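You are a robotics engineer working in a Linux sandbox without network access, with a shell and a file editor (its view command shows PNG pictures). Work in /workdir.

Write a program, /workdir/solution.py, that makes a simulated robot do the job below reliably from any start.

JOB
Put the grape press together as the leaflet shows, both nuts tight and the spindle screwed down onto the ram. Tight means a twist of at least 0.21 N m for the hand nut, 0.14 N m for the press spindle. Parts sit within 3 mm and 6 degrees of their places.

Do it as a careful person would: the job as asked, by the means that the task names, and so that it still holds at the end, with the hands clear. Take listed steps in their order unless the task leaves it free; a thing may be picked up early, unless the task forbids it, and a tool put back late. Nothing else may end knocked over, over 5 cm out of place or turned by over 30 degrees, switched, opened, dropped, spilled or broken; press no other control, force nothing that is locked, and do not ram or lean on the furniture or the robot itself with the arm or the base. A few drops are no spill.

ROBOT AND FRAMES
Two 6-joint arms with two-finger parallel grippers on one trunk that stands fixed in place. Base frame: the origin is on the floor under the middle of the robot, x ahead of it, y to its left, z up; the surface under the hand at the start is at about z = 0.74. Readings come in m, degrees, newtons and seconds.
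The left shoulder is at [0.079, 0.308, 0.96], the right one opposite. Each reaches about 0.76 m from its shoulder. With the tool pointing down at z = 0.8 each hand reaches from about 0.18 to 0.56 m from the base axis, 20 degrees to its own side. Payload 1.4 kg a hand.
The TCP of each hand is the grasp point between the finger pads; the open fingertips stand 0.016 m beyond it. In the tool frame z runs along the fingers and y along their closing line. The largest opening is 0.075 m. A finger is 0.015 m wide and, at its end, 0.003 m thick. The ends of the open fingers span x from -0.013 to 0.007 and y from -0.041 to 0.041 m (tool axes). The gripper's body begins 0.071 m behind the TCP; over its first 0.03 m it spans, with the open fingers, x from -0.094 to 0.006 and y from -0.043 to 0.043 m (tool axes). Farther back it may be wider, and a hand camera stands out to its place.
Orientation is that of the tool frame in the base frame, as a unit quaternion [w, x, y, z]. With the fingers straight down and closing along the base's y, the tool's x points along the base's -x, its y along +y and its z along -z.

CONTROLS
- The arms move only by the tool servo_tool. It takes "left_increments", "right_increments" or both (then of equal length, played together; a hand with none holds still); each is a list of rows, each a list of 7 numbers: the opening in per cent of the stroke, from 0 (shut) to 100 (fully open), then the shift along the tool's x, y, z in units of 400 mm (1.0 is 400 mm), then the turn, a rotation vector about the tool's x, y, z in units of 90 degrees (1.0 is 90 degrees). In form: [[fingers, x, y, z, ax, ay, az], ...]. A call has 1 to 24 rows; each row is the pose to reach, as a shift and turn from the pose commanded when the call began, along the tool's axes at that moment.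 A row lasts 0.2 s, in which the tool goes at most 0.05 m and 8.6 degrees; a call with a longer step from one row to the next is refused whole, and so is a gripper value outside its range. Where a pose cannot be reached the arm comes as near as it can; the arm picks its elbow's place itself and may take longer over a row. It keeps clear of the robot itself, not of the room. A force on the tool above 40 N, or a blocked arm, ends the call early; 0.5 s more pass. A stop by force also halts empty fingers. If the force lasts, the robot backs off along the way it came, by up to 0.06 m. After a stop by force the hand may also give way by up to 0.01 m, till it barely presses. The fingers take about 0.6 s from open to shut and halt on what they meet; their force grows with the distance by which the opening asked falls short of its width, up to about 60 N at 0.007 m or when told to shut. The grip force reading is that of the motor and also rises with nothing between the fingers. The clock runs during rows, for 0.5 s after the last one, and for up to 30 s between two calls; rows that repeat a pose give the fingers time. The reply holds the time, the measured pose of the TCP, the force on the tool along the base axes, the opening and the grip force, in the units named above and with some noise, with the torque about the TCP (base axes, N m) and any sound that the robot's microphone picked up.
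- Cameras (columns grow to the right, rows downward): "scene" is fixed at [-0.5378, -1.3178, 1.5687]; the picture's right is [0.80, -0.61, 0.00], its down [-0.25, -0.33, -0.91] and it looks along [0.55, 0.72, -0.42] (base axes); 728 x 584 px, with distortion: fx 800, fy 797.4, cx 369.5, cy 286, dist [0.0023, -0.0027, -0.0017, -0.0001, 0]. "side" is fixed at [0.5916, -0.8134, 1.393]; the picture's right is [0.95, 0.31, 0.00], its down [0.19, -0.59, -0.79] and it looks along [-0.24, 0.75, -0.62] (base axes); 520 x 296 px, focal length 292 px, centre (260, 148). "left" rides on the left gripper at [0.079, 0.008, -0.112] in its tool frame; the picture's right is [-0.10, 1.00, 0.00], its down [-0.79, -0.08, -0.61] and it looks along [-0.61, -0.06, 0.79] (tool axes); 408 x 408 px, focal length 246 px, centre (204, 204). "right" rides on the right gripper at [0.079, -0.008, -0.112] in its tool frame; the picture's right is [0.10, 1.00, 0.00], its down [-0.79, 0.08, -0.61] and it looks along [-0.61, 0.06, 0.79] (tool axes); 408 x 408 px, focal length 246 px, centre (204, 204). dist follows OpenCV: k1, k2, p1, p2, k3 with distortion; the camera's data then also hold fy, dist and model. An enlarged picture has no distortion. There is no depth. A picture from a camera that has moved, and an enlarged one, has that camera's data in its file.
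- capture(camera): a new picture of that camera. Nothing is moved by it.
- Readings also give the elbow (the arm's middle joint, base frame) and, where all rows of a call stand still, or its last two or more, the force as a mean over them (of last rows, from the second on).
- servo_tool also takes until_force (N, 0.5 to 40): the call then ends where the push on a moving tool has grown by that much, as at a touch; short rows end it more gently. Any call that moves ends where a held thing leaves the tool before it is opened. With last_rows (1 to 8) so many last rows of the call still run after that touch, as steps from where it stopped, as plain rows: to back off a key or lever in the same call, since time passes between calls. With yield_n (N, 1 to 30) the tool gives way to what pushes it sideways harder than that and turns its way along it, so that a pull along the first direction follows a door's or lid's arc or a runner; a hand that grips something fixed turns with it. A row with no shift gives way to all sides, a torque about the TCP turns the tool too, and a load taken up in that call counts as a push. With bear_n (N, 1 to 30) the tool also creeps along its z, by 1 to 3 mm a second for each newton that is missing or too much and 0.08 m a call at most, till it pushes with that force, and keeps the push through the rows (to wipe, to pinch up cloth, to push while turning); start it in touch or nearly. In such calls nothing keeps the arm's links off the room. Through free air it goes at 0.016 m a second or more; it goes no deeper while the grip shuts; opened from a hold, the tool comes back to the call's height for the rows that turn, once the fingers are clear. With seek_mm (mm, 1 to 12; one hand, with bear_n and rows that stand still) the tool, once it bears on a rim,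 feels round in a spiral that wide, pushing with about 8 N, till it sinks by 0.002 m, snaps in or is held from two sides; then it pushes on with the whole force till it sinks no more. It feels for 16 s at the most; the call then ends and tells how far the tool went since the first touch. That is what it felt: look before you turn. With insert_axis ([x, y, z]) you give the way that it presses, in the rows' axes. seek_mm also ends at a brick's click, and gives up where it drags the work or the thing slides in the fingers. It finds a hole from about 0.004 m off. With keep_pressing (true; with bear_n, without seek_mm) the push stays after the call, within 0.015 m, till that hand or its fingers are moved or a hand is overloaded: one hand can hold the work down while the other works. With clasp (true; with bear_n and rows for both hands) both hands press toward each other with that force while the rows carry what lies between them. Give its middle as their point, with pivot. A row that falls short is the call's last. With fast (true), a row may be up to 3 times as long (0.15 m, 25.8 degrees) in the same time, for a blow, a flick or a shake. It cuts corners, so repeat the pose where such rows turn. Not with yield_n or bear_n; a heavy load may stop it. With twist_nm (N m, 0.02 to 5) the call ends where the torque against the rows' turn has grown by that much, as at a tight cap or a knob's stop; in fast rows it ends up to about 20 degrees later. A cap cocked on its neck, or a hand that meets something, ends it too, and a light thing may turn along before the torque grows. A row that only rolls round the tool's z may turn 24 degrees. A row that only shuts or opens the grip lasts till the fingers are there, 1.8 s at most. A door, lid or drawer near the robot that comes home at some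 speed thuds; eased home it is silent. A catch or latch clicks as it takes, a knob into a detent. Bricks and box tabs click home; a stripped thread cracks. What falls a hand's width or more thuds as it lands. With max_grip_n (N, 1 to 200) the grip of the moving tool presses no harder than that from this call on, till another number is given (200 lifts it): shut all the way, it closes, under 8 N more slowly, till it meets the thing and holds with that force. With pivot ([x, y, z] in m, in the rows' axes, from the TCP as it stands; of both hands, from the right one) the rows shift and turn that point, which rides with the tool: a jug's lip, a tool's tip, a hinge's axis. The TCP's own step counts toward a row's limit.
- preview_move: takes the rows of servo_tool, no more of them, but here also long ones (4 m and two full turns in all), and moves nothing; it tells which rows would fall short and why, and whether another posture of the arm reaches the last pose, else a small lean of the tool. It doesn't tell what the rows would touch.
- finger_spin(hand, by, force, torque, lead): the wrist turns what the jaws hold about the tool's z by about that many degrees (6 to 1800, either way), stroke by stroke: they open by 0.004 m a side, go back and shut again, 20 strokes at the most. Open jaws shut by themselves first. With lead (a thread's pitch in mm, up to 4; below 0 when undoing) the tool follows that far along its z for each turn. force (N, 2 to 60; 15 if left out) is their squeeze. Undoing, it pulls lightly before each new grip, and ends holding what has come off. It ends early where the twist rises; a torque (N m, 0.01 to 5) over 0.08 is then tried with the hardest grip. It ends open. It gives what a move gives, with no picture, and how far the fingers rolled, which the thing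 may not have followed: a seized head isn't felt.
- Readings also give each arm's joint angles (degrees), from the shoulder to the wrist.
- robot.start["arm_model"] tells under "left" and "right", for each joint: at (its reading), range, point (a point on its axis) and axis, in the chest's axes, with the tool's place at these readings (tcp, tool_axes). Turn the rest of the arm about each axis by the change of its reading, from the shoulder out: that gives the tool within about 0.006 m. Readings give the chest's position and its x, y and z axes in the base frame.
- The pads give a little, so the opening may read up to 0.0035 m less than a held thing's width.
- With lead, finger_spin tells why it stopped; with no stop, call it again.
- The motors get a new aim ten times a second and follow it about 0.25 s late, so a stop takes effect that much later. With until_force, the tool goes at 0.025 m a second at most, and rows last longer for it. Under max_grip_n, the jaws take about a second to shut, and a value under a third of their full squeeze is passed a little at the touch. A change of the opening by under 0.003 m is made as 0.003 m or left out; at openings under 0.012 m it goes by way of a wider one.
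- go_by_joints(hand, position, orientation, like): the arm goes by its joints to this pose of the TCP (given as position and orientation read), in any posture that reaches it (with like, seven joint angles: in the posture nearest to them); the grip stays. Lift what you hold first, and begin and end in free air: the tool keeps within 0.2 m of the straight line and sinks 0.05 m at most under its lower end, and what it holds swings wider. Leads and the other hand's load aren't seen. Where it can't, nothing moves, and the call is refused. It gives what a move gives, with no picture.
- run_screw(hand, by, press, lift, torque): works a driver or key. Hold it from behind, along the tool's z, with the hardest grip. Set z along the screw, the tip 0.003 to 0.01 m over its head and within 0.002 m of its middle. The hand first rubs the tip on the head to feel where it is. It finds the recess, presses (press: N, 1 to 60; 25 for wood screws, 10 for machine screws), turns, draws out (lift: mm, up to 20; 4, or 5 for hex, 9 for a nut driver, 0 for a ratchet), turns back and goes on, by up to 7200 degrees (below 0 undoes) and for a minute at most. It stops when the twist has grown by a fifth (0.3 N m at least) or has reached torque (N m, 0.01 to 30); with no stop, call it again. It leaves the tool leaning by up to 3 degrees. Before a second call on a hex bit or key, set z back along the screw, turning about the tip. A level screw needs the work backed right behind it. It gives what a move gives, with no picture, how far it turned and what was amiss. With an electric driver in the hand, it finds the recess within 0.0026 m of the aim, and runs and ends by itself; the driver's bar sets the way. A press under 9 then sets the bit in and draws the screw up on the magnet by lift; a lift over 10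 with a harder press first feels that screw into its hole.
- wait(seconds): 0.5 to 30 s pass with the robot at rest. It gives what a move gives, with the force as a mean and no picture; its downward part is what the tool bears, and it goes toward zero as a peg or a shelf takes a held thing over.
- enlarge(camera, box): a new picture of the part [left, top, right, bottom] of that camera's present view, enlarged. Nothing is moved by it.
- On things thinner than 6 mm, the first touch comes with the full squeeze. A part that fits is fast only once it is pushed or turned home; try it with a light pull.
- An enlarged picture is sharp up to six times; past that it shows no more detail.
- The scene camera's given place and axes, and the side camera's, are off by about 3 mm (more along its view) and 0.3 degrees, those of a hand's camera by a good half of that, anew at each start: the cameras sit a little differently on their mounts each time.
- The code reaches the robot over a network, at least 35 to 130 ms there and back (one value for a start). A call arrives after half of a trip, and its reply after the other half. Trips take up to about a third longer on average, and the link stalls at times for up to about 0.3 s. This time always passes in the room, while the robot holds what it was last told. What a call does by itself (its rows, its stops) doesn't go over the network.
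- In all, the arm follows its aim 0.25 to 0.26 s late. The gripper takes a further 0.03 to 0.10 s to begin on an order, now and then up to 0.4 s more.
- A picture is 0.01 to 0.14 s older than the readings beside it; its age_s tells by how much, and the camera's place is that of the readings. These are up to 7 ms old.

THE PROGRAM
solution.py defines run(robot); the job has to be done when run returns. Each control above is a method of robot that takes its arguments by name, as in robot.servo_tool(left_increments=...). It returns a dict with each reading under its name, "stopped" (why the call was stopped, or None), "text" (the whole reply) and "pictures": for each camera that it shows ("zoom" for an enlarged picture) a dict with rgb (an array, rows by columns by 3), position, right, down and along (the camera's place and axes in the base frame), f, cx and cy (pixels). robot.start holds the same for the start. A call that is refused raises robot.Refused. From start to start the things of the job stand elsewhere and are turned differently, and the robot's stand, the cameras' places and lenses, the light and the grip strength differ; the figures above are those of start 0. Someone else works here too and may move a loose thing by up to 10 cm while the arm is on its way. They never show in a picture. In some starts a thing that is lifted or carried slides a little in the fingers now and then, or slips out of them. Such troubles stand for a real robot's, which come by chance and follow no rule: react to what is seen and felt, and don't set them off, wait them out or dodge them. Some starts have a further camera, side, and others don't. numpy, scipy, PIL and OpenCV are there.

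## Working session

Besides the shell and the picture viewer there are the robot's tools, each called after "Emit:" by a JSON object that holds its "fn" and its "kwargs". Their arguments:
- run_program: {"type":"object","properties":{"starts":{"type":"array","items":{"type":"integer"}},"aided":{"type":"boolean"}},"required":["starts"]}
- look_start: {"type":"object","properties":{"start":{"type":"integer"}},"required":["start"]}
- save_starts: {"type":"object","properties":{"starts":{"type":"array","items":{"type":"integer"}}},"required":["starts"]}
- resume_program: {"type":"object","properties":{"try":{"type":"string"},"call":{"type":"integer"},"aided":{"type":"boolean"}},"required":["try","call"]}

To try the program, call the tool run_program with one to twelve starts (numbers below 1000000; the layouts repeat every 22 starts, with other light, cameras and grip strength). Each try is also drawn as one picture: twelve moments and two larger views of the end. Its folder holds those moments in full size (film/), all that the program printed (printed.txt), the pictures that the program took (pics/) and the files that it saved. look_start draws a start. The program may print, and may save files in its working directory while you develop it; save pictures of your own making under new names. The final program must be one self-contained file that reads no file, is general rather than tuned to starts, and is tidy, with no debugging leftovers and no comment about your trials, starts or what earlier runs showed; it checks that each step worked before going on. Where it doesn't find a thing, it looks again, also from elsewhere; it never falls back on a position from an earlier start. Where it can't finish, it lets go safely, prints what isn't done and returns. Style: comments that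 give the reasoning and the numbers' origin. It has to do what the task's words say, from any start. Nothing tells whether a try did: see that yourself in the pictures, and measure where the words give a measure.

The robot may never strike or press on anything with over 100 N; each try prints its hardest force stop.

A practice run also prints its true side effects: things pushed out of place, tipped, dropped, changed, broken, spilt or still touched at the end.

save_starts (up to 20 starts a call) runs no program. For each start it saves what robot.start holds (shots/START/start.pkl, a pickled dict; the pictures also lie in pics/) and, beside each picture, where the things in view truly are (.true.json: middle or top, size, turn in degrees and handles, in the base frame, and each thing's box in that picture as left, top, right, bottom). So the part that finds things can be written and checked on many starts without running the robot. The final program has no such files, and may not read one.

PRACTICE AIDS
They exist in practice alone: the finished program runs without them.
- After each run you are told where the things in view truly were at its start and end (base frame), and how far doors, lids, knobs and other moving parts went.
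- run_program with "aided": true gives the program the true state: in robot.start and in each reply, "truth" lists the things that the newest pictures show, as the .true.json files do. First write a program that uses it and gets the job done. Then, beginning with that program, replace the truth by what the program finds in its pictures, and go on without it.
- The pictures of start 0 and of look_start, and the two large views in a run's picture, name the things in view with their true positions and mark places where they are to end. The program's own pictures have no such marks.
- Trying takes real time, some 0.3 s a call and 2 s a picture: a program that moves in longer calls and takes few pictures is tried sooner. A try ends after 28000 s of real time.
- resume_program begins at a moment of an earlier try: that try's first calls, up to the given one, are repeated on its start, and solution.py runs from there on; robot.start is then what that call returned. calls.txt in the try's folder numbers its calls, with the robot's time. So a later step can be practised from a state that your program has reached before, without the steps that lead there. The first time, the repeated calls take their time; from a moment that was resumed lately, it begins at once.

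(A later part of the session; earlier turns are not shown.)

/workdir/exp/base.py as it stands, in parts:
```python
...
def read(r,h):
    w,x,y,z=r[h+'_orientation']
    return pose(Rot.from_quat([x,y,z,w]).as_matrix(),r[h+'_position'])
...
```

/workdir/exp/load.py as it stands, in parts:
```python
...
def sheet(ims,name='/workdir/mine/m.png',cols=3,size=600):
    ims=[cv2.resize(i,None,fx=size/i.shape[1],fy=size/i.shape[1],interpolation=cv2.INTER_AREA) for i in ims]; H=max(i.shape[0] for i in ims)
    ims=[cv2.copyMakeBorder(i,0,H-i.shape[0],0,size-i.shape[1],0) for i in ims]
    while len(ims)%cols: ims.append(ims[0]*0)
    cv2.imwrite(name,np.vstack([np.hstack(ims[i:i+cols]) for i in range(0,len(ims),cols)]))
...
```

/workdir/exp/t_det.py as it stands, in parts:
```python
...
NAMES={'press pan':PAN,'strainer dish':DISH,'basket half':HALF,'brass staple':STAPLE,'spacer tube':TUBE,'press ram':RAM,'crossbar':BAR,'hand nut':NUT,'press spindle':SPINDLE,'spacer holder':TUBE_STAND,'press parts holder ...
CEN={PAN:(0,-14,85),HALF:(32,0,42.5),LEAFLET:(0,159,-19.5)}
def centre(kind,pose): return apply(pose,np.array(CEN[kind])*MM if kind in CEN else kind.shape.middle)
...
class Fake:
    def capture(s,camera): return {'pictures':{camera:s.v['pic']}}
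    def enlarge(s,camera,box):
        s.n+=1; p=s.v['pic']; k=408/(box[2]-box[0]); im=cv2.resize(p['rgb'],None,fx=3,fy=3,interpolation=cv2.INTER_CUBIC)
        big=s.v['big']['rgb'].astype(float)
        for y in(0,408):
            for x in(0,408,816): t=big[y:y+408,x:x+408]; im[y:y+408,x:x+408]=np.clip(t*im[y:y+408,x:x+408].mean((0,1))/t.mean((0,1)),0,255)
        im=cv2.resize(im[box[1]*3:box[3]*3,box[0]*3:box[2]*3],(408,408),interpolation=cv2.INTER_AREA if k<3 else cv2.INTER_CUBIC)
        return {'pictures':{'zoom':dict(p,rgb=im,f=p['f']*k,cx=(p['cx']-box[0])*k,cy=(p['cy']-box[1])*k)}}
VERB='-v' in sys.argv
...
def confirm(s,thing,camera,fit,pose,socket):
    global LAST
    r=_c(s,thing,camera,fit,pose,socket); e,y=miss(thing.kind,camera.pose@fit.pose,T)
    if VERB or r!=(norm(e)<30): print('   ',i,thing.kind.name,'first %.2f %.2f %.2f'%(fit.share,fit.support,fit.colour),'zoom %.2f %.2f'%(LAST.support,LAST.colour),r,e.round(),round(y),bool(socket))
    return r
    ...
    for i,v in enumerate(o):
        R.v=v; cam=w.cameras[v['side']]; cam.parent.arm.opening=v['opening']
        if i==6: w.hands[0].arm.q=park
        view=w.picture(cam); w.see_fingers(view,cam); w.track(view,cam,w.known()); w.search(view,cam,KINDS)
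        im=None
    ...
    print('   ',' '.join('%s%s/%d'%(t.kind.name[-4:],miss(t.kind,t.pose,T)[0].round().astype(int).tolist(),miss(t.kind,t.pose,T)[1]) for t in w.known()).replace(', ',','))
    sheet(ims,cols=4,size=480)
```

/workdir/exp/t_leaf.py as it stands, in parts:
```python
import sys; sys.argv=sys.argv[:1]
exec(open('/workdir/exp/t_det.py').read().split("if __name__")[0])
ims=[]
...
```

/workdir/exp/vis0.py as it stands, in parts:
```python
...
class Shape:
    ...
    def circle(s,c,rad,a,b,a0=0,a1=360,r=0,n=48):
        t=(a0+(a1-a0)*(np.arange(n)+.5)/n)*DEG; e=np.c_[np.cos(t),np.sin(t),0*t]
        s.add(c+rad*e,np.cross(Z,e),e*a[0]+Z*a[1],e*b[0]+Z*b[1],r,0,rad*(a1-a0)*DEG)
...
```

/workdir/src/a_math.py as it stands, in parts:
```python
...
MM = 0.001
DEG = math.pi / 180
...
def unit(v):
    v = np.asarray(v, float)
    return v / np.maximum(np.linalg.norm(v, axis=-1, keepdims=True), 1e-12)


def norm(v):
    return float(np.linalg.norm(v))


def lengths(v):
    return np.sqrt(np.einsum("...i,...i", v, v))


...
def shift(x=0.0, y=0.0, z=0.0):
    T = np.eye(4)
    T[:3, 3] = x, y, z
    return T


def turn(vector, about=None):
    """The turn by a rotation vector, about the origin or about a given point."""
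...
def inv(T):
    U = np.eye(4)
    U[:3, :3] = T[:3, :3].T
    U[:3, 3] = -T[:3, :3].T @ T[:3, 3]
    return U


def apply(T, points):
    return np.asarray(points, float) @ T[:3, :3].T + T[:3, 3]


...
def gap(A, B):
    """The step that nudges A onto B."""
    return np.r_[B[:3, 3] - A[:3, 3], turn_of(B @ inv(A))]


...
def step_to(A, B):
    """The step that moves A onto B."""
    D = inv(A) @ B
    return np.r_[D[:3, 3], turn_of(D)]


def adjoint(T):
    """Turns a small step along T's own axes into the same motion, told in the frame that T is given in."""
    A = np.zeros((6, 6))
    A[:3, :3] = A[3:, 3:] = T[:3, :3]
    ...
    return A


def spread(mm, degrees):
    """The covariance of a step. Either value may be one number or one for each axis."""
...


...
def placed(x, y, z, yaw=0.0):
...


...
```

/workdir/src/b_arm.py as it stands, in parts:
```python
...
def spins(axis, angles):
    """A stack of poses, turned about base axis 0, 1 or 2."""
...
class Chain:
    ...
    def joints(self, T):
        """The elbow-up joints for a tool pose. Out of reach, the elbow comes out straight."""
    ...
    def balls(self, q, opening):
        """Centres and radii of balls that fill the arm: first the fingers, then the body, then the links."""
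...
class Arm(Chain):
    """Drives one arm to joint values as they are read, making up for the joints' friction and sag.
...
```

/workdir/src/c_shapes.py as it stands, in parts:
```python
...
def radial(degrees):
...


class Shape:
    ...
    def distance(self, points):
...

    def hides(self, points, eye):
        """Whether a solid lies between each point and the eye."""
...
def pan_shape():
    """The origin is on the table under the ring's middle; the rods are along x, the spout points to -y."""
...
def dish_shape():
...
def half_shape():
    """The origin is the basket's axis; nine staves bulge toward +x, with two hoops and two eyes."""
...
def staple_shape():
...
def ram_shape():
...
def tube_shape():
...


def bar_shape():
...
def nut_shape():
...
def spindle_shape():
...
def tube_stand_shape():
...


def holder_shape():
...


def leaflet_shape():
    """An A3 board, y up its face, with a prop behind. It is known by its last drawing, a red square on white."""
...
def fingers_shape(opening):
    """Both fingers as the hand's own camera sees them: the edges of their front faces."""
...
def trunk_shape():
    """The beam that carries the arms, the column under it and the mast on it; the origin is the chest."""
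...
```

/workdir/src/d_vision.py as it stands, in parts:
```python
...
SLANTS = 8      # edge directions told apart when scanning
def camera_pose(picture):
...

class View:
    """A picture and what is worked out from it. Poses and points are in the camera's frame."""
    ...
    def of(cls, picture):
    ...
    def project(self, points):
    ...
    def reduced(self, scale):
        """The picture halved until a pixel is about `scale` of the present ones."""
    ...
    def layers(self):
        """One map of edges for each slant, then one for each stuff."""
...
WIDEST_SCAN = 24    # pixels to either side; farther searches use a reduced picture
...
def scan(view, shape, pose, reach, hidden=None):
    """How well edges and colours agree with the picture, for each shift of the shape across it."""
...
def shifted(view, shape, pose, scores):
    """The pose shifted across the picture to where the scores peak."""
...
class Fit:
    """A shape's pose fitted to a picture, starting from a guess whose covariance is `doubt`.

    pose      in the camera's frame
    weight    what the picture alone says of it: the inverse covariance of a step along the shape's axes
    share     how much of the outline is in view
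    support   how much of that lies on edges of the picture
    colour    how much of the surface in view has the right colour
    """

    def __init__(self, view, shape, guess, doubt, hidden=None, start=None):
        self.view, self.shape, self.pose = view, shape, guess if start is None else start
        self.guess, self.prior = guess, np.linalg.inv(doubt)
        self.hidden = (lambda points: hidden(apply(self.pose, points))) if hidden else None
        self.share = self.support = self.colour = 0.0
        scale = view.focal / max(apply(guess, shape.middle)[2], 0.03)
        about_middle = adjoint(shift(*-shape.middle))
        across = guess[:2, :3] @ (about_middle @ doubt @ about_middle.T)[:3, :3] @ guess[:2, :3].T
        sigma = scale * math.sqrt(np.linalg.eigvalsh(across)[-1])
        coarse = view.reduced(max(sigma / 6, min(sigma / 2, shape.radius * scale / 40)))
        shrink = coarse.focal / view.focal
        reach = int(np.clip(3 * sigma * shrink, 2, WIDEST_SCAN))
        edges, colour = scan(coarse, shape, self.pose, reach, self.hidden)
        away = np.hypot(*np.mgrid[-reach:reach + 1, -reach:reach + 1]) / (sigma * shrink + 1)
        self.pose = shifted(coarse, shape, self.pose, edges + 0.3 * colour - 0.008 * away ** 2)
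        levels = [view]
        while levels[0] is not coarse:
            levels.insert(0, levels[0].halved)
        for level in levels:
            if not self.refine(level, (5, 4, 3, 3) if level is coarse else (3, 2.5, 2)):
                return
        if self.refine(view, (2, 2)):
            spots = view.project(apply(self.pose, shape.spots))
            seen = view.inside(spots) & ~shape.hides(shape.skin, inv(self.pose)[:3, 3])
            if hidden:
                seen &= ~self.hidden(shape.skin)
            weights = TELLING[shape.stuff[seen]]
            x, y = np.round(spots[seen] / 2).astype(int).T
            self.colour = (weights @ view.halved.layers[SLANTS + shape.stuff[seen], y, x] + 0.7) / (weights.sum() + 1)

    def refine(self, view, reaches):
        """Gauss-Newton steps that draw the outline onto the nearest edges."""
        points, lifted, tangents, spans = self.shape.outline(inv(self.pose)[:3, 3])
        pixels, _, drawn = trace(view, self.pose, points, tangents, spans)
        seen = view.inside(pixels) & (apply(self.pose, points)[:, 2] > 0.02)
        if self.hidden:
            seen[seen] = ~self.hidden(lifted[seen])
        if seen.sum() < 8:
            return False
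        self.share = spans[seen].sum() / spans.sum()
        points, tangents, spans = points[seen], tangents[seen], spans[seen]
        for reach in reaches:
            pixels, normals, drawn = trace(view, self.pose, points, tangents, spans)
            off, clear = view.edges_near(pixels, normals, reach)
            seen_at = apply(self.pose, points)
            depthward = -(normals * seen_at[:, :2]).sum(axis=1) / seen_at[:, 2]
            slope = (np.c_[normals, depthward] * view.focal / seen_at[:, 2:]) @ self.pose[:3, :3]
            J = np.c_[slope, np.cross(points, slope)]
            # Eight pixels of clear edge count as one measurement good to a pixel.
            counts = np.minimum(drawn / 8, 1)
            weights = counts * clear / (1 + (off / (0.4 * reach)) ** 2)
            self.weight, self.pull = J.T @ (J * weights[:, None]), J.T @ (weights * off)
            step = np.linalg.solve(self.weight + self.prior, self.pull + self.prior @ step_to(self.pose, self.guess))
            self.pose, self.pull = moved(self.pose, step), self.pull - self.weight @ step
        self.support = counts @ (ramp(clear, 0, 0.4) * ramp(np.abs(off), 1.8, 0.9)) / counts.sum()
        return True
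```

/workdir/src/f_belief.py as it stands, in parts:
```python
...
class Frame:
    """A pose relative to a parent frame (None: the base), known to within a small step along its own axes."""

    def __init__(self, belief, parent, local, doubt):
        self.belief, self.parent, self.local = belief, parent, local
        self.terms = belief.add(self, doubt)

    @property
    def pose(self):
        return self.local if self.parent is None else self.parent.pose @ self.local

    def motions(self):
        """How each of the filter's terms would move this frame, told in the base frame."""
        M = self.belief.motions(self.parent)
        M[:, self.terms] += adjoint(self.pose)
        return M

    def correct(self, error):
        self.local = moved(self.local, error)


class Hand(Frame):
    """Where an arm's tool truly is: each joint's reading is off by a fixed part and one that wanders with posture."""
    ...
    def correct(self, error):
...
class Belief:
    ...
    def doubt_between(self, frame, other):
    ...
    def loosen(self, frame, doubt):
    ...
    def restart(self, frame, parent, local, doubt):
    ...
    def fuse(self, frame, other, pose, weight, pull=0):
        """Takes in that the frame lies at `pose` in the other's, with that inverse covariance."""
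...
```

```bash
cd /workdir && cat > src/e_kinds.py <<'E'


# ---------------------------------------------------------------------------
# The kinds of things: how they lie on the table, and where the fingers can take them
# ---------------------------------------------------------------------------
TABLE = 0.74
UPRIGHT = np.eye(4)
LEANS = range(-50, 61, 10)      # degrees that the tool may lean about its closing line; leaning out gains reach


def tipped(axis, degrees, height):
    """A way to lie: tipped about an axis, with the origin that many mm over the table."""
    return shift(0, 0, height * MM) @ turn(axis * degrees * DEG)


class Grip:
    """The pads on either side of `point` (mm, the part's frame), which lies `depth` beyond the TCP."""

    def __init__(self, point, yaw, lean, depth, width, cost=0.0):
        self.point, self.width = np.array(point) * MM, width * MM
        self.pose = placed(*self.point, yaw * DEG) @ turn(Y * (180 - lean) * DEG) @ shift(0, 0, -depth * MM)
        # Leaning backward puts the fingers between the camera and the part's lower end.
        self.cost = cost + min(abs(lean), 90) * (0.01 if lean > 0 else 0.04)


class Kind:
    """`period` is the turn about its z (degrees) after which it looks the same; 0 for a smooth round thing."""

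    def __init__(self, name, shape, count, period, rests=(UPRIGHT,), grips=()):
        self.name, self.shape, self.count, self.period, self.rests, self.grips = name, shape, count, period, rests, grips
        self.round = period < 90
        self.turns = spins(2, np.arange(0, 360, 15 if self.round else period) * DEG)    # all as good as each other
        self.stuff = int(np.bincount(shape.stuff, TELLING[shape.stuff]).argmax())

    def lying(self, step):
        """Its poses on the table, `step` degrees apart, each with its middle over the origin."""
        poses = []
        for rest in self.rests:
            standing = abs(rest[2, 2]) > 0.99
            yaws = np.arange(0, max(self.period, 1) if standing else 360, step)
            rolls = (0, self.period / 2) if self.round and self.period and not standing else (0,)
            for yaw, roll in itertools.product(yaws, rolls):
                pose = turn(Z * yaw * DEG) @ rest @ turn(Z * roll * DEG)
                poses.append(shift(*-apply(pose, self.shape.middle)[:2], TABLE) @ pose)
        return poses

    def stance(self, pose):
        """The pose with a round thing's roll taken out, so that its y lies level."""
        if not self.round:
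            return pose
        axis, T = pose[:3, 2], pose.copy()
        T[:3, 1] = unit(np.cross(axis, X) if abs(axis[2]) > 0.9 else np.cross(Z, axis))
        T[:3, 0] = np.cross(T[:3, 1], axis)
        return T


# The grips keep the fingertips 3 mm or more over what the part stands on, at any lean.
PAN = Kind("pan", pan_shape(), 1, 360)
LEAFLET = Kind("leaflet", leaflet_shape(), 1, 360, [tipped(X, 60, 5)])
HOLDER = Kind("parts holder", holder_shape(), 1, 360)
TUBE_STAND = Kind("spacer holder", tube_stand_shape(), 1, 180)
DISH = Kind("strainer dish", dish_shape(), 1, 0,
            grips=[Grip((0, y, 13), 0, lean, 10, 3) for y in (-53.5, 53.5) for lean in LEANS])
HALF = Kind("basket half", half_shape(), 2, 360,
            grips=[Grip(61.7 * radial(stave) + Z * 75, stave + side, lean, 4, 8, abs(stave) / 60)
                   for stave in range(-60, 61, 20) for side in (-90, 90) for lean in LEANS])
STAPLE = Kind("staple", staple_shape(), 2, 180, [UPRIGHT, tipped(X, 90, 6)],
              [Grip((0, -2.5 * np.sign(lean) * (abs(lean) > 30), 31.5), 90, lean, 11 if abs(lean) > 30 else 9.5, 32)
               for lean in range(-110, 111, 10)] + [Grip((0, 0, 34), 0, lean, 10, 12, 0.5) for lean in LEANS])
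RAM = Kind("ram", ram_shape(), 1, 0, grips=[Grip((0, 0, 88), 0, lean, 4, 30) for lean in LEANS])
TUBE = Kind("spacer tube", tube_shape(), 2, 0,
            grips=[Grip((0, 0, z), 0, lean, 4, 19, (100 - z) / 30) for z in (100, 80) for lean in LEANS])
BAR = Kind("crossbar", bar_shape(), 1, 180,
           grips=[Grip((x, 0, 15), 0, lean, 5, 30, abs(x) / 15) for x in (0, -20, 20, -40, 40) for lean in LEANS])
NUT = Kind("nut", nut_shape(), 2, 45, grips=[Grip((0, 0, 11.5), 0, lean, 10, 31) for lean in LEANS])
SPINDLE = Kind("spindle", spindle_shape(), 1, 60, [tipped(Y, 73, 5), tipped(X, 180, SPINDLE_LENGTH), UPRIGHT],
               [Grip((0, 0, 74.5), 0, lean, 6, 48) for lean in range(-110, 111, 10)]
               + [Grip((0, 0, z), 0, lean, 10, 11, 1) for z in (25, 42) for lean in (*range(-130, -59, 10), *range(60, 131, 10))])
# Large things first: once they are known, their pieces can't be taken for small ones.
KINDS = PAN, LEAFLET, HALF, RAM, BAR, HOLDER, DISH, TUBE_STAND, TUBE, SPINDLE, NUT, STAPLE
E
cat > src/g_world.py <<'E'


# ---------------------------------------------------------------------------
# The world: finding the things and keeping track of them
# ---------------------------------------------------------------------------
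ARM_REACH = 0.80        # nothing of the job lies farther from both shoulders
FINEST = 4000           # pixels a metre; the shapes aren't true enough for larger pictures


def along_own(pose, doubt, axes):
    """A covariance given along other axes and about their origin, told along the pose's own."""
    A = adjoint(inv(pose) @ axes)
    return A @ doubt @ A.T


class Thing(Frame):
    def __init__(self, belief, kind):
        super().__init__(belief, None, UPRIGHT, np.zeros((6, 6)))
        self.kind, self.shape = kind, kind.shape
        self.known = False      # whether it has been found, and not lost since
        self.socket = None      # the prepared place that it sits in

    @property
    def middle(self):
        return apply(self.pose, self.shape.middle)

    @property
    def held(self):
        return self.known and isinstance(self.parent, Hand)

    def play(self, mm, degrees):
        """The covariance of sliding so far: any way in the fingers, else across the table."""
        if not self.held:
            mm, degrees = (X + Y) * mm, Z * degrees
        return along_own(self.pose, spread(mm, degrees), shift(*self.middle))


class Socket:
    """A prepared place for a kind of part, on the press or in a holder.

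    `stops` are the points on the way in (mm along its x and z) at which to look and correct. A `guided`
    part is led by a rod or hole from the last stop on.
    """

    def __init__(self, owner, kind, local, stops, guided=False):
        self.owner, self.kind, self.local, self.guided = owner, kind, local, guided
        self.stops = [shift(x * MM, 0, z * MM) for x, z in stops]
        self.entry = self.stops[0][2, 3]

    @property
    def pose(self):
        return self.owner.pose @ self.local

    def miss(self, thing):
        """The step from this place to the thing, leaving out turns that make no difference."""
        step = min((step_to(self.pose @ S, thing.pose) for S in self.kind.turns), key=lambda s: norm(s[3:]))
        step[5] *= not self.kind.round
        return step


class Camera(Frame):
    def __init__(self, belief, hand, picture):
        self.given = inv(hand.arm.read) @ camera_pose(picture)
        super().__init__(belief, hand, self.given, spread(2, 0.25))
        self.name, self.whole = hand.arm.side, View.of(picture)


class World:
    def __init__(self, robot):
        self.robot, self.belief = robot, Belief()
        self.hands = [Hand(self.belief, Arm(robot, side)) for side in ("left", "right")]
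        self.cameras = {hand: Camera(self.belief, hand, robot.start["pictures"][hand.arm.side]) for hand in self.hands}
        self.things = [Thing(self.belief, kind) for kind in KINDS for _ in range(kind.count)]
        self.trunk = trunk_shape(), shift(*robot.start["chest position"])
        holder, stand = self.one(HOLDER), self.one(TUBE_STAND)
        self.racks = [Socket(stand, TUBE, shift(0, y * MM, PEG_FOOT * MM), [(0, PEG_TOP - PEG_FOOT + 4)], True)
                      for y in (-PEG_Y, PEG_Y)]
        self.racks += [Socket(holder, STAPLE, shift(x * MM, 0, (HOLDER_TOP - LEG) * MM), [(0, LEG + 4)], True)
                       for x in STAPLE_HOLES]
        self.racks += [Socket(holder, SPINDLE, shift(SPINDLE_HOLE * MM, 0, 4 * MM), [(0, HOLDER_TOP)], True)]

    def all(self, kind):
        return [thing for thing in self.things if thing.kind is kind]

    def one(self, kind):
        return self.all(kind)[0]

    def known(self, but=()):
        return [thing for thing in self.things if thing.known and thing not in but]

    def sitter(self, socket):
        return next((thing for thing in self.known() if thing.socket is socket), None)

    # --- pictures

    def picture(self, camera, points=None):
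        """A new View: the whole picture, or enlarged to the given points in the base frame."""
        if points is None:
            picture = self.robot.capture(camera=camera.name)["pictures"][camera.name]
        else:
            whole, points = camera.whole, apply(inv(camera.pose), points)
            pixels = np.clip(whole.project(points), 0, whole.size)
            low, high = pixels.min(axis=0), pixels.max(axis=0)
            least = max(1 / 6, whole.focal / max(points[:, 2].mean(), 0.1) / FINEST)
            size = np.floor(whole.size * np.clip(((high - low) / whole.size).max(), least, 1))
            corner = np.round(np.clip((low + high - size) / 2, 0, whole.size - size))
            box = [int(v) for v in (*corner, *(corner + size))]
            picture = self.robot.enlarge(camera=camera.name, box=box)["pictures"]["zoom"]
        # The camera's place has more digits than the hand's reading.
        arm = camera.parent.arm
        arm.read = camera_pose(picture) @ inv(camera.given)
        arm.q = arm.joints(arm.read)
        for hand in self.hands:
            hand.age()
        return View.of(picture)

    def robot_balls(self, camera):
        """The balls of both arms in a camera's frame, without those round the camera itself."""
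        centres, radii = map(np.concatenate, zip(*(hand.arm.balls(hand.q, hand.arm.opening) for hand in self.hands)))
        centres = apply(inv(camera.pose), centres)
        ahead = centres[:, 2] > radii + 0.012
        return centres[ahead], radii[ahead] + 0.8 * MM

    def cover(self, camera, shape, pose, but=()):
        """A test of which points (camera's frame) on a shape are hidden by the robot or by other things."""
        middle, to_camera = apply(pose, shape.middle), inv(camera.pose)

        def in_the_way(centres, radii):
            along = np.clip(centres @ middle / (middle @ middle), 0, 1)
            return lengths(centres - along[..., None] * middle) < radii + shape.radius + 0.03

        centres, radii = self.robot_balls(camera)
        near = in_the_way(centres, radii)
        centres, radii = centres[near], radii[near]
        solids = [(thing.shape, to_camera @ thing.pose) for thing in self.known(but)]
        solids = [(s, inv(T)) for s, T in solids if in_the_way(apply(T, s.middle), s.extent)]

        def hidden(points):
            along = np.clip(points @ centres.T / (points ** 2).sum(axis=1)[:, None], 0, 1)
            covered = (lengths(centres - along[..., None] * points[:, None]) < radii).any(axis=1)
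            for solid, T in solids:
                covered |= solid.hides(apply(T, points), T[:3, 3])
            return covered
        return hidden

    def fit(self, view, camera, thing, extra):
        """The best Fit of a thing, searched for as widely as it is in doubt, and by `extra` more."""
        guess, shape = inv(camera.pose) @ thing.pose, thing.shape
        doubt = self.belief.doubt_between(thing, camera) + extra
        hidden = self.cover(camera, shape, guess, [thing])
        # A fit draws in turns of some 4 degrees; where more is in doubt, it starts from several.
        turning = doubt[3:, 3:] * (np.outer(X + Y, X + Y) if thing.kind.round else 1)
        variances, axes = np.linalg.eigh(turning)
        count = min(int(2 * math.sqrt(variances[-1]) / (5 * DEG)), 5)
        turns = [axes[:, -1] * k * 5 * DEG for k in range(-count, count + 1)]
        lobed = thing.kind.round and thing.kind.period and doubt[5, 5] > (5 * DEG) ** 2
        rolls = np.arange(-2, 2) * thing.kind.period / 4 * DEG if lobed else [0]
        fits = [Fit(view, shape, guess, doubt, hidden, guess @ turn(v, shape.middle) @ turn(Z * roll))
                for v, roll in itertools.product(turns, rolls)]
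        return max(fits, key=lambda fit: fit.merit)

    def take(self, fit, frame, camera):
        """Takes a Fit into the filter. Shapes and edges are true only to tenths of a mm, and less in depth."""
        middle = shift(*fit.shape.middle)
        sight = (inv(middle) @ inv(fit.pose))[:3, 3]
        floor = spread(0.15, 0.15 + 0.02 / fit.shape.radius)
        floor[:3, :3] += np.outer(sight, sight) * (0.002 + 0.12 * MM / fit.shape.radius) ** 2
        soften = np.linalg.inv(np.eye(6) + fit.weight @ along_own(UPRIGHT, floor, middle))
        weight = soften @ fit.weight
        step = step_to(inv(camera.pose) @ frame.pose, fit.pose)
        surprise = step @ np.linalg.solve(np.eye(6) + weight @ self.belief.doubt_between(frame, camera), weight) @ step
        if surprise > 25 and isinstance(frame, Thing):
            # Five times the doubt: the thing has moved, and the arm mustn't be blamed for it.
            step = adjoint(inv(middle)) @ step
            self.belief.loosen(frame, frame.play(norm(step[:3]) / MM, norm(step[3:]) / DEG))
        self.belief.fuse(frame, camera, fit.pose, weight, soften @ fit.pull)

    def track(self, view, camera, thing):
        """Measures a thing in a picture. True if it was seen, False if it is plainly gone, else None."""
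        points = apply(inv(camera.pose) @ thing.pose, thing.shape.skin)
        if not (view.inside(view.project(points)) & (points[:, 2] > 0.02)).any():
            return None
        fit = self.fit(view, camera, thing, spread(0.7, 0.5))
        plain = fit.share > 0.6 or (thing.held and fit.share > 0.25)
        if plain and not fit.sure:
            wider = self.fit(view, camera, thing, thing.play(6, 7) + spread(0.7, 0.5))
            fit = wider if wider.merit > fit.merit + 0.1 and wider.support > 0.7 else fit
        if fit.pixels > 50 and fit.support > 0.58 and fit.colour > 0.55:
            self.take(fit, thing, camera)
            return True
        return False if plain and (fit.support < 0.4 or fit.colour < 0.4) else None

    def see_fingers(self, view, camera):
        """Finds how the camera truly sits on its hand, from the fingers in its picture."""
        hand, shape = camera.parent, fingers_shape(camera.parent.arm.opening)
        guess = inv(camera.local)
        solids = [(thing.shape, inv(thing.pose) @ camera.pose) for thing in self.known()]
        fit = Fit(view, shape, guess, self.belief.doubt_between(hand, camera) + spread(0.3, 0.1),
                  lambda points: np.any([s.hides(apply(T, points), T[:3, 3]) for s, T in solids] + [points[:, 2] < 0], axis=0))
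        if fit.support > 0.7 and fit.share > 0.7:
            self.take(fit, hand, camera)

    def look(self, hand, things=(), closely=None):
        """Measures all that the hand's camera shows, then `things` again, enlarged to the points `closely`.

        Returns those of them that were seen. Loose things that are plainly gone are forgotten.
        """
        camera = self.cameras[hand]
        view = self.picture(camera)
        if not any(thing.held for thing in self.things):
            self.see_fingers(view, camera)
        seen = set()
        for thing in self.known():
            # The same view errs the same way again, so older pictures mustn't outweigh the newest.
            self.belief.loosen(thing, thing.play(0.2, 0.2) if thing.held else thing.play(0.1, 0.03))
            found = self.track(view, camera, thing)
            seen |= {thing} if found else set()
            if found is False and not thing.held and not thing.socket:
                thing.known = False
        if closely is not None:
            view = self.picture(camera, closely)
            seen |= {thing for thing in things if thing.known and self.track(view, camera, thing)}
        return seen

    # --- searching

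    def clashes(self, kind, pose, camera):
        """Whether a thing at this pose would lie inside a known one, or mostly behind them."""
        points, eye = apply(pose, kind.shape.spots[:80]), camera.pose[:3, 3]
        inside, behind = np.zeros((2, len(points)), bool)
        for other in self.known():
            T = inv(other.pose)
            if norm(other.middle - pose[:3, 3]) < other.shape.extent + 2 * kind.shape.radius + 0.2:
                inside |= other.shape.distance(apply(T, points)) < 1.5 * MM
                behind |= other.shape.hides(apply(T, points), apply(T, eye))
        return inside.mean() > 0.15 or behind.mean() > 0.6

    def propose(self, view, camera, kind):
        """Poses on the table at which the picture suggests a thing of this kind, the likeliest first."""
        shape, to_camera, eye = kind.shape, inv(camera.pose), camera.pose[:3, 3]
        pitch = max(0.04, 0.6 * shape.radius)
        poses = kind.lying(12 if shape.radius > 0.04 else 20)
        cells = np.array([(x, y, 0) for x in np.arange(-0.4, 0.95, pitch) for y in np.arange(-1.1, 1.1, pitch)])
        away = np.min([lengths((cells - hand.arm.base)[:, :2]) for hand in self.hands], axis=0)
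        cells = cells[away < ARM_REACH + shape.extent / 2]
        middles = apply(to_camera, cells + apply(poses[0], shape.middle))
        scales = view.focal / np.maximum(middles[:, 2], 1e-3)
        shown = view.inside(view.project(middles), -scales[:, None] * pitch / 2)
        shown &= (middles[:, 2] > 0.12) & (lengths(middles) < 0.8)
        found = []
        for cell, middle, scale in zip(cells[shown], middles[shown], scales[shown]):
            level = view.reduced(shape.radius * scale / 26)
            scale *= level.focal / view.focal
            reach = min(math.ceil(0.62 * pitch * scale), WIDEST_SCAN)
            near = int(reach + 0.7 * shape.radius * scale)
            x, y = np.maximum(np.round(level.project(middle)).astype(int) - near, 0)
            around = level.layers[:, y:y + 2 * near, x:x + 2 * near]
            cue = around[SLANTS + kind.stuff] * (around[:SLANTS].max(axis=0) > 0.3 if kind.stuff >= PALE else 1)
            if cue.sum() < 0.08 * (shape.radius * scale) ** 2:
                continue
            for pose in poses:
                guess = to_camera @ shift(*cell) @ pose
                edges, colour = scan(level, shape, guess, reach)
                scores = edges + 0.4 * colour
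                found.append((scores.max(), pose, shifted(level, shape, guess, scores)))
        proposals = []
        for score, pose, guess in sorted(found, key=lambda entry: -entry[0])[:80]:
            middle, ray = apply(pose, shape.middle), apply(camera.pose @ guess, shape.middle) - eye
            pose = shift(*(eye + ray * (middle - eye)[2] / ray[2] - middle)) @ pose
            again = any(norm(gap(pose, other) * [1, 1, 1, 0.1, 0.1, 0.1]) < 0.012 for other in proposals)
            if score > 0.45 and len(proposals) < 8 and not again and not self.clashes(kind, pose, camera):
                proposals.append(pose)
        return proposals

    def suppose(self, thing, pose, socket=None, mm=8, degrees=4):
        """Starts the thing's estimate afresh, in a socket or on the table, free to have slid and turned so far."""
        owner = socket and socket.owner
        thing.socket = socket
        self.belief.restart(thing, owner, inv(owner.pose) @ pose if owner else pose, spread(0.3, 0.3))
        rolling = spread(0, Z * 20 * thing.kind.round)
        self.belief.loosen(thing, rolling + (spread(1, 1) if socket else thing.play(mm, degrees)))

    def search(self, hand):
        """Looks in the hand's picture for the things that are missing."""
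        camera = self.cameras[hand]
        view = self.picture(camera)
        for centre, radius in zip(*self.robot_balls(camera)):
            cv2.circle(view.blind, np.round(view.project(centre)).astype(int).tolist(),
                       int(view.focal * radius / centre[2]) + 2, 1.0, -1)
        for kind in KINDS:
            missing = [thing for thing in self.all(kind) if not thing.known]
            # A tube on its peg looks like one on the table farther off, so its stand has to be known first.
            if not missing or (kind is TUBE and not self.one(TUBE_STAND).known):
                continue
            options = [(s.pose, s) for s in self.racks if s.kind is kind and s.owner.known and not self.sitter(s)]
            options += [(pose, None) for pose in self.propose(view, camera, kind)]
            rated = []
            for pose, socket in options:
                self.suppose(missing[0], pose, socket)
                fit = self.fit(view, camera, missing[0], 0)
                if fit.share > 0.5 and fit.support > 0.68 and fit.colour > 0.6:
                    rated.append((fit.merit + 0.1 * bool(socket), fit, pose, socket))
            for _, fit, pose, socket in sorted(rated, key=lambda entry: -entry[0])[:3]:
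                if missing and not self.clashes(kind, camera.pose @ fit.pose, camera):
                    if self.confirm(missing[0], camera, fit, pose, socket):
                        missing.pop(0)

    def confirm(self, thing, camera, fit, pose, socket):
        """Accepts a find if an enlarged picture bears it out."""
        self.suppose(thing, pose, socket)
        corners = apply(camera.pose @ fit.pose, thing.shape.skin)
        view = self.picture(camera, np.vstack([corners + 0.006, corners - 0.006]))
        doubt = self.belief.doubt_between(thing, camera)
        guess = inv(camera.pose) @ thing.pose
        closer = Fit(view, thing.shape, guess, doubt, self.cover(camera, thing.shape, guess), fit.pose)
        thing.known = closer.support > 0.68 and closer.support + fit.support > 1.5 and closer.colour > 0.6
        if thing.known:
            self.belief.loosen(thing, 0 if socket else thing.play(50, 20))
            self.take(closer, thing, camera)
        return thing.known
E
python3 - <<'E'
p='/workdir/src/d_vision.py'; s=open(p).read()
s=s.replace('''    share     how much of the outline is in view
''','''    share     how much of the outline is in view, and pixels: how long that is
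''')
s=s.replace("self.share = self.support = self.colour = 0.0","self.share = self.pixels = self.support = self.colour = 0.0")
s=s.replace('''    def refine(self, view, reaches):''','''    @property
    def merit(self):
        return self.support + 0.5 * self.colour

    @property
    def sure(self):
        return self.support > 0.8 and self.colour > 0.7

    def refine(self, view, reaches):''')
s=s.replace("self.share = spans[seen].sum() / spans.sum()","self.share, self.pixels = spans[seen].sum() / spans.sum(), drawn[seen].sum()")
open(p,'w').write(s)
p='/workdir/exp/t_det.py'; s=open(p).read()
s=s.replace("cam=w.cameras[v['side']]","hand=w.hands[v['side']=='right']; cam=w.cameras[hand]")
s=s.replace("view=w.picture(cam); w.see_fingers(view,cam); w.track(view,cam,w.known()); w.search(view,cam,KINDS)","k0=w.known(); w.look(hand); lost=[t.kind.name for t in k0 if not t.known]; lost and print('   lost',i,lost); w.search(hand); view=w.picture(cam)")
s=s.replace("if VERB or r!=(norm(e)<30)","if VERB or r!=(norm(e)<30 or (thing.kind is LEAFLET and r))")
s=s.replace("CEN={PAN","CEN={PAN").replace("sheet(ims,cols=4,size=480)","sheet(ims,'/workdir/mine/det%d.png'%s,cols=4,size=400)")
open(p,'w').write(s)
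E
export OMP_NUM_THREADS=1 OPENBLAS_NUM_THREADS=1; (python3 exp/t_det.py 2 0 3 > /tmp/d1 2>&1 &  python3 exp/t_det.py 6 9 15 > /tmp/d2 2>&1; wait); cat /tmp/d1 /tmp/d2
```

```text
/workdir/exp/t_det.py:45: RuntimeWarning: invalid value encountered in cast
  print('   ',' '.join('%s%s/%d'%(t.kind.name[-4:],miss(t.kind,t.pose,T)[0].round().astype(int).tolist(),miss(t.kind,t.pose,T)[1]) for t in w.known()).replace(', ',','))
    0 spindle first 1.00 0.91 0.92 zoom 0.71 0.98 True [34.  6. -1.] 0 False
    1 ram first 1.00 0.94 0.97 zoom 0.67 0.99 False [15.  9.  2.] 0 False
    1 ram first 1.00 0.94 0.97 zoom 0.63 1.00 False [15.  8.  2.] 0 False
    1 staple first 1.00 0.90 0.80 zoom 0.68 0.94 True [35.  1. -1.] 9 False
start 2 57 s 27 zooms; missing []
    pan[-2,-3,0]/0 flet[-9223372036854775808,-9223372036854775808,-9223372036854775808]/0 half[2,-1,0]/-1 half[5,-2,0]/0 ram[-6,-3,0]/0 sbar[-5,-1,0]/0 lder[-5,-5,2]/-1 dish[0,0,1]/0 lder[2,2,2]/0 tube[2,1,1]/0 tube[2,2,1]/0 ndle[-6,-5,-2]/0 nut[-5,-5,0]/0 nut[-7,-3,0]/0 aple[-8,-6,0]/-1 aple[-4,-5,0]/0
    0 ram first 1.00 0.94 0.85 zoom 0.53 0.97 False [-4. -8. -1.] 0 False
    0 ram first 1.00 0.93 0.86 zoom 0.52 0.97 False [ -3. -11.  -3.] 0 False
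    0 strainer dish first 1.00 0.87 0.99 zoom 0.50 0.99 False [-4. -3.  1.] 0 False
    0 strainer dish first 1.00 0.87 0.99 zoom 0.49 0.99 False [-4. -3.  1.] 0 False
    0 spindle first 1.00 0.93 0.92 zoom 0.45 0.96 False [-10.  -5.   0.] 0 False
    0 spindle first 1.00 0.93 0.91 zoom 0.45 0.97 False [-11.  -4.   0.] 0 False
    0 spindle first 1.00 0.83 0.93 zoom 0.50 0.94 False [-13.  -7.   0.] 0 False
    0 staple first 1.00 0.70 0.85 zoom 0.27 0.91 False [-17.   4. -13.] -81 False
    2 nut first 1.00 0.94 0.76 zoom 0.66 0.99 False [-6. -3. -0.] 0 False
    2 staple first 0.97 0.69 0.63 zoom 0.37 0.73 False [-7. -4. -0.] 18 False
    5 strainer dish first 1.00 0.92 0.99 zoom 0.43 0.98 False [-7. -1.  0.] 0 False
    8 strainer dish first 1.00 0.91 0.99 zoom 0.37 0.99 False [-5.  8.  0.] 0 False
start 0 92 s 48 zooms; missing ['strainer dish']
    pan[2,12,0]/2 flet[3,16,-1]/2 half[-9,16,0]/1 half[-5,17,0]/2 ram[11,12,0]/0 sbar[7,5,0]/1 lder[9,14,2]/1 lder[-10,9,2]/1 tube[-10,9,1]/0 tube[-10,11,1]/0 ndle[15,12,1]/0 nut[11,8,0]/0 nut[14,11,0]/0 aple[15,13,0]/1 aple[12,16,0]/1
    0 strainer dish first 1.00 0.84 0.99 zoom 0.43 0.99 False [ 4. -2.  0.] 0 False
    0 nut first 1.00 0.97 0.77 zoom 0.67 0.98 False [ 7. -5. -0.] 0 False
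    0 nut first 1.00 0.96 0.79 zoom 0.68 0.99 False [ 7. -5. -0.] 0 False
    0 nut first 1.00 0.97 0.78 zoom 0.58 0.99 False [ 7. -5. -0.] 0 False
    1 spindle first 0.83 0.90 0.96 zoom 0.55 0.96 False [ 4. -3.  0.] 0 False
    1 spindle first 0.83 0.90 0.96 zoom 0.59 0.96 False [ 4. -3.  0.] 0 False
    1 spindle first 0.83 0.91 0.91 zoom 0.54 0.96 False [ 4. -3.  0.] 0 False
    2 spindle first 0.84 0.90 0.91 zoom 0.64 0.99 False [2. 1. 0.] 0 False
    2 spindle first 0.84 0.90 0.91 zoom 0.64 0.99 False [2. 1. 0.] 0 False
    2 spindle first 0.84 0.90 0.89 zoom 0.65 0.98 False [2. 1. 0.] 0 False
    2 nut first 1.00 0.96 0.88 zoom 0.61 0.99 False [-1. -3. -0.] 0 False
    2 nut first 1.00 0.96 0.87 zoom 0.61 0.99 False [-1. -3. -0.] 0 False
    2 nut first 1.00 0.96 0.87 zoom 0.62 1.00 False [-1. -3. -0.] 0 False
    5 strainer dish first 1.00 0.85 0.99 zoom 0.39 0.99 False [-2. -1.  0.] 0 False
    6 strainer dish first 0.84 0.96 0.98 zoom 0.58 0.99 False [-2.  0.  2.] 0 False
    6 strainer dish first 0.84 0.95 0.98 zoom 0.57 0.98 False [-2.  2.  1.] 0 False
    6 strainer dish first 0.84 0.95 0.98 zoom 0.58 0.99 False [-2.  3.  1.] 0 False
    6 spindle first 1.00 0.87 0.98 zoom 0.51 0.99 False [-3. -5.  0.] 0 False
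    6 spindle first 1.00 0.87 0.97 zoom 0.53 1.00 False [-2. -5.  0.] 0 False
    6 spindle first 1.00 0.88 0.94 zoom 0.53 0.96 False [-2. -6.  0.] 0 False
    6 nut first 1.00 0.95 0.86 zoom 0.61 1.00 False [-3. -2. -0.] 0 False
    6 nut first 1.00 0.94 0.86 zoom 0.62 1.00 False [-3. -2. -0.] 0 False
    6 nut first 1.00 0.93 0.88 zoom 0.64 1.00 False [-3. -2. -0.] 0 False
    6 staple first 1.00 0.96 0.85 zoom 0.47 0.92 False [ 13.  -8. -13.] -13 False
    7 nut first 1.00 0.92 0.95 zoom 0.55 1.00 False [ 1. -2. -0.] 0 False
    7 nut first 1.00 0.93 0.94 zoom 0.56 1.00 False [-0. -2. -0.] 0 False
    7 nut first 1.00 0.92 0.95 zoom 0.56 1.00 False [-0. -2. -0.] 0 False
    8 strainer dish first 1.00 0.93 0.99 zoom 0.40 0.99 False [-4.  2.  1.] 0 False
    9 spindle first 1.00 0.83 0.99 zoom 0.48 0.98 False [ 2. -0.  0.] 0 False
    9 spindle first 1.00 0.83 0.99 zoom 0.48 0.98 False [ 1. -0.  0.] 0 False
    9 spindle first 1.00 0.83 0.99 zoom 0.48 0.98 False [ 1. -0.  0.] 0 False
    11 spindle first 1.00 0.87 0.98 zoom 0.59 0.98 False [2. 1. 0.] 0 False
    11 spindle first 1.00 0.87 0.97 zoom 0.59 0.96 False [3. 1. 0.] 0 False
    11 spindle first 1.00 0.85 0.98 zoom 0.59 0.99 False [3. 1. 0.] 0 False
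    11 nut first 1.00 0.96 0.93 zoom 0.44 0.99 False [ 2.  1. -0.] 0 False
    11 nut first 1.00 0.95 0.95 zoom 0.49 0.98 False [ 2.  1. -0.] 0 False
    11 nut first 1.00 0.95 0.93 zoom 0.45 1.00 False [ 2.  1. -0.] 0 False
start 3 153 s 65 zooms; missing ['strainer dish', 'spindle', 'nut', 'nut']
    pan[0,2,0]/0 flet[-9223372036854775808,-9223372036854775808,-9223372036854775808]/0 half[-1,3,0]/0 half[-1,5,0]/0 ram[2,0,0]/0 sbar[-1,1,0]/0 lder[1,3,2]/0 lder[-5,4,2]/1 tube[-6,3,1]/0 tube[-4,4,1]/0 aple[-1,4,0]/0 aple[5,0,0]/0
    0 nut first 1.00 0.97 0.69 zoom 0.66 0.94 False [-11.  -8.  -0.] 0 False
    0 nut first 1.00 0.95 0.69 zoom 0.63 0.95 False [-11.  -8.  -0.] 0 False
    0 nut first 1.00 0.95 0.67 zoom 0.62 0.95 False [-11.  -8.  -0.] 0 False
    0 staple first 0.83 0.99 0.82 zoom 0.70 0.93 True [ 17. -50. -12.] -4 False
   lost 1 ['staple']
    1 nut first 1.00 0.96 0.89 zoom 0.47 0.99 False [-3. -3. -0.] 0 False
    1 nut first 1.00 0.95 0.90 zoom 0.65 0.95 False [-3. -3. -0.] 0 False
    1 nut first 1.00 0.96 0.88 zoom 0.65 0.97 False [-3. -3. -0.] 0 False
    2 nut first 1.00 0.96 0.91 zoom 0.55 0.96 False [-3.  0. -0.] 0 False
    2 nut first 1.00 0.95 0.91 zoom 0.55 0.97 False [-3.  0. -0.] 0 False
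    2 nut first 1.00 0.95 0.90 zoom 0.59 0.92 False [-3.  0. -0.] 0 False
    3 nut first 1.00 0.95 0.90 zoom 0.61 0.95 False [-3. -0. -0.] 0 False
    3 nut first 1.00 0.94 0.93 zoom 0.60 0.95 False [-3. -0. -0.] 0 False
    3 nut first 1.00 0.95 0.88 zoom 0.62 0.95 False [-3. -0. -0.] 0 False
    5 strainer dish first 1.00 0.79 0.99 zoom 0.38 0.99 False [-3. -1.  1.] 0 False
    7 nut first 1.00 0.91 0.92 zoom 0.42 0.98 False [-7. -4. -0.] 0 False
    7 nut first 1.00 0.90 0.90 zoom 0.42 0.99 False [-7. -4. -0.] 0 False
    7 nut first 1.00 0.88 0.91 zoom 0.43 0.99 False [-7. -4. -0.] 0 False
    8 nut first 1.00 0.94 0.78 zoom 0.50 0.92 False [-5. -3. -0.] 0 False
    8 nut first 1.00 0.93 0.77 zoom 0.51 0.92 False [-5. -3. -0.] 0 False
    8 nut first 1.00 0.92 0.74 zoom 0.53 0.92 False [-5. -3. -0.] 0 False
    9 spindle first 0.88 0.96 0.97 zoom 0.49 1.00 False [-7. -4. -0.] 0 False
    9 spindle first 0.88 0.96 0.98 zoom 0.51 1.00 False [-7. -4. -0.] 0 False
    9 spindle first 0.87 0.95 0.98 zoom 0.55 1.00 False [-7. -4. -0.] 0 False
    9 nut first 0.79 0.93 0.93 zoom 0.55 0.97 False [-6. -4. -0.] 0 False
    9 nut first 0.81 0.93 0.93 zoom 0.56 0.95 False [-6. -4. -0.] 0 False
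    9 nut first 0.79 0.94 0.91 zoom 0.56 0.95 False [-6. -4. -0.] 0 False
    11 spindle first 0.84 0.96 0.94 zoom 0.54 0.99 False [-8. -4. -0.] 0 False
    11 spindle first 0.84 0.96 0.94 zoom 0.62 1.00 False [-8. -4. -0.] 0 False
    11 spindle first 0.84 0.96 0.92 zoom 0.52 0.99 False [-8. -4. -0.] 0 False
    11 nut first 1.00 0.89 0.82 zoom 0.47 0.94 False [-7. -4. -0.] 0 False
    11 nut first 1.00 0.88 0.83 zoom 0.52 0.95 False [-7. -4. -0.] 0 False
    11 nut first 1.00 0.88 0.81 zoom 0.51 0.95 False [-7. -4. -0.] 0 False
start 6 140 s 58 zooms; missing ['spindle', 'nut', 'nut']
    pan[-4,-3,0]/0 flet[-8,-10,0]/0 half[-2,-3,0]/0 half[-1,-2,0]/0 ram[-5,-3,0]/0 sbar[-6,-3,0]/0 lder[-6,-4,2]/0 dish[-3,0,1]/0 lder[-4,-2,2]/0 tube[-3,-2,1]/0 tube[-3,-2,1]/0 aple[-7,-4,0]/0 aple[-6,-4,0]/0
    1 nut first 0.77 0.94 0.94 zoom 0.57 0.97 False [ 1.  2. -0.] 0 False
    1 nut first 0.77 0.93 0.94 zoom 0.57 0.97 False [ 1.  2. -0.] 0 False
    1 nut first 0.75 0.92 0.94 zoom 0.53 0.97 False [ 1.  2. -0.] 0 False
    1 staple first 1.00 0.80 0.93 zoom 0.44 0.86 False [ 19.   3. -13.] 1 False
    2 spindle first 1.00 0.96 0.99 zoom 0.56 0.99 False [-3.  4.  0.] 0 False
    2 spindle first 1.00 0.95 0.99 zoom 0.52 0.98 False [-3.  4.  0.] 0 False
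    2 nut first 1.00 0.95 0.90 zoom 0.47 0.98 False [ 0.  3. -0.] 0 False
    2 nut first 1.00 0.94 0.90 zoom 0.46 0.95 False [ 0.  3. -0.] 0 False
    2 nut first 1.00 0.92 0.91 zoom 0.49 0.93 False [-0.  3. -0.] 0 False
    3 spindle first 1.00 0.95 0.99 zoom 0.51 0.99 False [-1.  4.  1.] 0 False
    3 spindle first 1.00 0.95 0.99 zoom 0.54 0.99 False [-0.  4. -0.] 0 False
    3 spindle first 1.00 0.93 0.96 zoom 0.48 0.99 False [ 0.  4. -0.] 0 False
    3 nut first 1.00 0.95 0.87 zoom 0.57 0.96 False [ 2.  2. -0.] 0 False
    3 nut first 1.00 0.95 0.83 zoom 0.55 0.94 False [ 2.  2. -0.] 0 False
    3 nut first 1.00 0.92 0.85 zoom 0.61 0.93 False [ 2.  2. -0.] 0 False
    5 strainer dish first 0.84 0.87 0.99 zoom 0.53 0.99 False [-0.  1.  1.] 0 False
    5 strainer dish first 0.84 0.85 0.99 zoom 0.51 0.99 False [-0.  2.  1.] 0 False
    5 strainer dish first 0.84 0.79 0.99 zoom 0.49 0.99 False [ 2.  2. -0.] 0 False
   lost 6 ['basket half', 'staple']
    6 nut first 1.00 0.95 0.86 zoom 0.66 1.00 False [ 4. -3. -0.] 0 False
    6 nut first 1.00 0.95 0.86 zoom 0.66 1.00 False [ 4. -3. -0.] 0 False
    6 nut first 1.00 0.95 0.85 zoom 0.67 1.00 False [ 4. -3. -0.] 0 False
    7 spindle first 1.00 0.89 0.85 zoom 0.66 0.99 False [ 2. 12.  0.] 0 False
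    7 spindle first 1.00 0.88 0.78 zoom 0.68 0.99 False [ 2. 12.  0.] 0 False
    7 spindle first 1.00 0.83 0.79 zoom 0.63 0.98 False [ 4. 12. -0.] 0 False
    8 basket half first 0.79 0.74 0.72 zoom 0.44 0.79 False [-3. 12.  0.] 9 False
    8 basket half first 0.79 0.73 0.73 zoom 0.47 0.80 False [-2. 13.  0.] 9 False
    8 basket half first 0.88 0.70 0.67 zoom 0.70 0.79 False [ 4. 14.  0.] -4 False
    8 nut first 1.00 0.81 0.77 zoom 0.47 0.90 False [ 8. 15. -0.] 0 False
    8 nut first 1.00 0.81 0.72 zoom 0.43 0.91 False [ 8. 15. -0.] 0 False
    8 nut first 1.00 0.77 0.72 zoom 0.49 0.90 False [ 8. 14. -0.] 0 False
    9 nut first 0.98 0.82 0.89 zoom 0.30 0.99 False [ 9. 16. -0.] 0 False
    9 nut first 0.98 0.81 0.84 zoom 0.31 1.00 False [ 9. 16. -0.] 0 False
    9 nut first 1.00 0.80 0.86 zoom 0.30 0.99 False [ 9. 16. -0.] 0 False
    11 nut first 1.00 0.85 0.83 zoom 0.60 0.99 False [19.  9. -0.] 0 False
    11 nut first 1.00 0.85 0.82 zoom 0.58 0.99 False [19.  9. -0.] 0 False
    11 nut first 1.00 0.85 0.81 zoom 0.59 0.99 False [19.  9. -0.] 0 False
start 9 119 s 68 zooms; missing ['basket half', 'basket half', 'crossbar', 'strainer dish', 'nut', 'nut']
    pan[2,14,0]/1 flet[-510,-15,0]/-176 ram[14,10,0]/0 lder[12,14,2]/1 lder[-8,11,2]/2 tube[-8,9,1]/0 tube[-8,11,1]/0 ndle[6,15,0]/0 aple[9,11,0]/2 aple[15,16,0]/1
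    2 nut first 1.00 0.95 0.88 zoom 0.44 1.00 False [-1. -2. -0.] 0 False
    2 nut first 1.00 0.95 0.89 zoom 0.46 1.00 False [-0. -2. -0.] 0 False
    2 nut first 1.00 0.95 0.85 zoom 0.46 0.98 False [-1. -2. -0.] 0 False
    3 nut first 1.00 0.96 0.97 zoom 0.48 1.00 False [ 1. -2. -0.] 0 False
    3 nut first 1.00 0.96 0.95 zoom 0.48 1.00 False [ 1. -2. -0.] 0 False
    3 nut first 1.00 0.95 0.95 zoom 0.47 1.00 False [ 1. -2. -0.] 0 False
    4 nut first 1.00 0.90 0.90 zoom 0.58 0.94 False [-3. -4. -0.] 0 False
    4 nut first 1.00 0.89 0.89 zoom 0.55 0.94 False [-3. -4. -0.] 0 False
    4 nut first 1.00 0.89 0.87 zoom 0.57 0.94 False [-3. -4. -0.] 0 False
    5 spindle first 0.90 0.89 0.94 zoom 0.48 0.95 False [-6. -4. -0.] 0 False
    5 spindle first 0.89 0.85 0.95 zoom 0.41 0.96 False [-6. -5.  0.] 0 False
   lost 6 ['staple']
    6 ram first 0.73 0.96 0.69 zoom 0.64 0.81 False [ 1.  3. -0.] 0 False
    7 nut first 1.00 0.89 0.70 zoom 0.54 0.96 False [-3. -7. -0.] 0 False
    7 nut first 1.00 0.86 0.74 zoom 0.49 0.97 False [-3. -8. -0.] 0 False
    7 nut first 1.00 0.87 0.65 zoom 0.50 0.98 False [-3. -8. -0.] 0 False
    8 ram first 1.00 0.97 0.69 zoom 0.62 0.87 False [-1. -4. -0.] 0 False
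    8 spindle first 1.00 1.00 0.88 zoom 0.64 0.98 False [15. -5. -0.] 0 False
    8 spindle first 1.00 0.99 0.88 zoom 0.64 0.98 False [ 8. -3. -0.] 0 False
    8 spindle first 1.00 1.00 0.86 zoom 0.54 0.99 False [15. -6. -0.] 0 False
    8 nut first 1.00 0.89 0.92 zoom 0.40 0.99 False [-3. -9. -0.] 0 False
    8 nut first 1.00 0.91 0.86 zoom 0.39 0.99 False [-3. -9. -0.] 0 False
    8 nut first 1.00 0.90 0.85 zoom 0.40 0.99 False [-3. -8. -0.] 0 False
    9 nut first 1.00 0.85 0.68 zoom 0.53 0.89 False [-6. -8. -0.] 0 False
    9 nut first 1.00 0.84 0.69 zoom 0.56 0.91 False [-6. -8. -0.] 0 False
start 15 136 s 54 zooms; missing ['basket half', 'basket half', 'ram', 'strainer dish', 'spacer holder', 'spacer tube', 'spacer tube', 'spindle', 'nut', 'nut']
    pan[-1,-2,0]/0 flet[4,-12,0]/-1 sbar[-4,-6,0]/0 lder[-3,-9,2]/0 aple[-2,-6,0]/0 aple[-4,-8,0]/0
```

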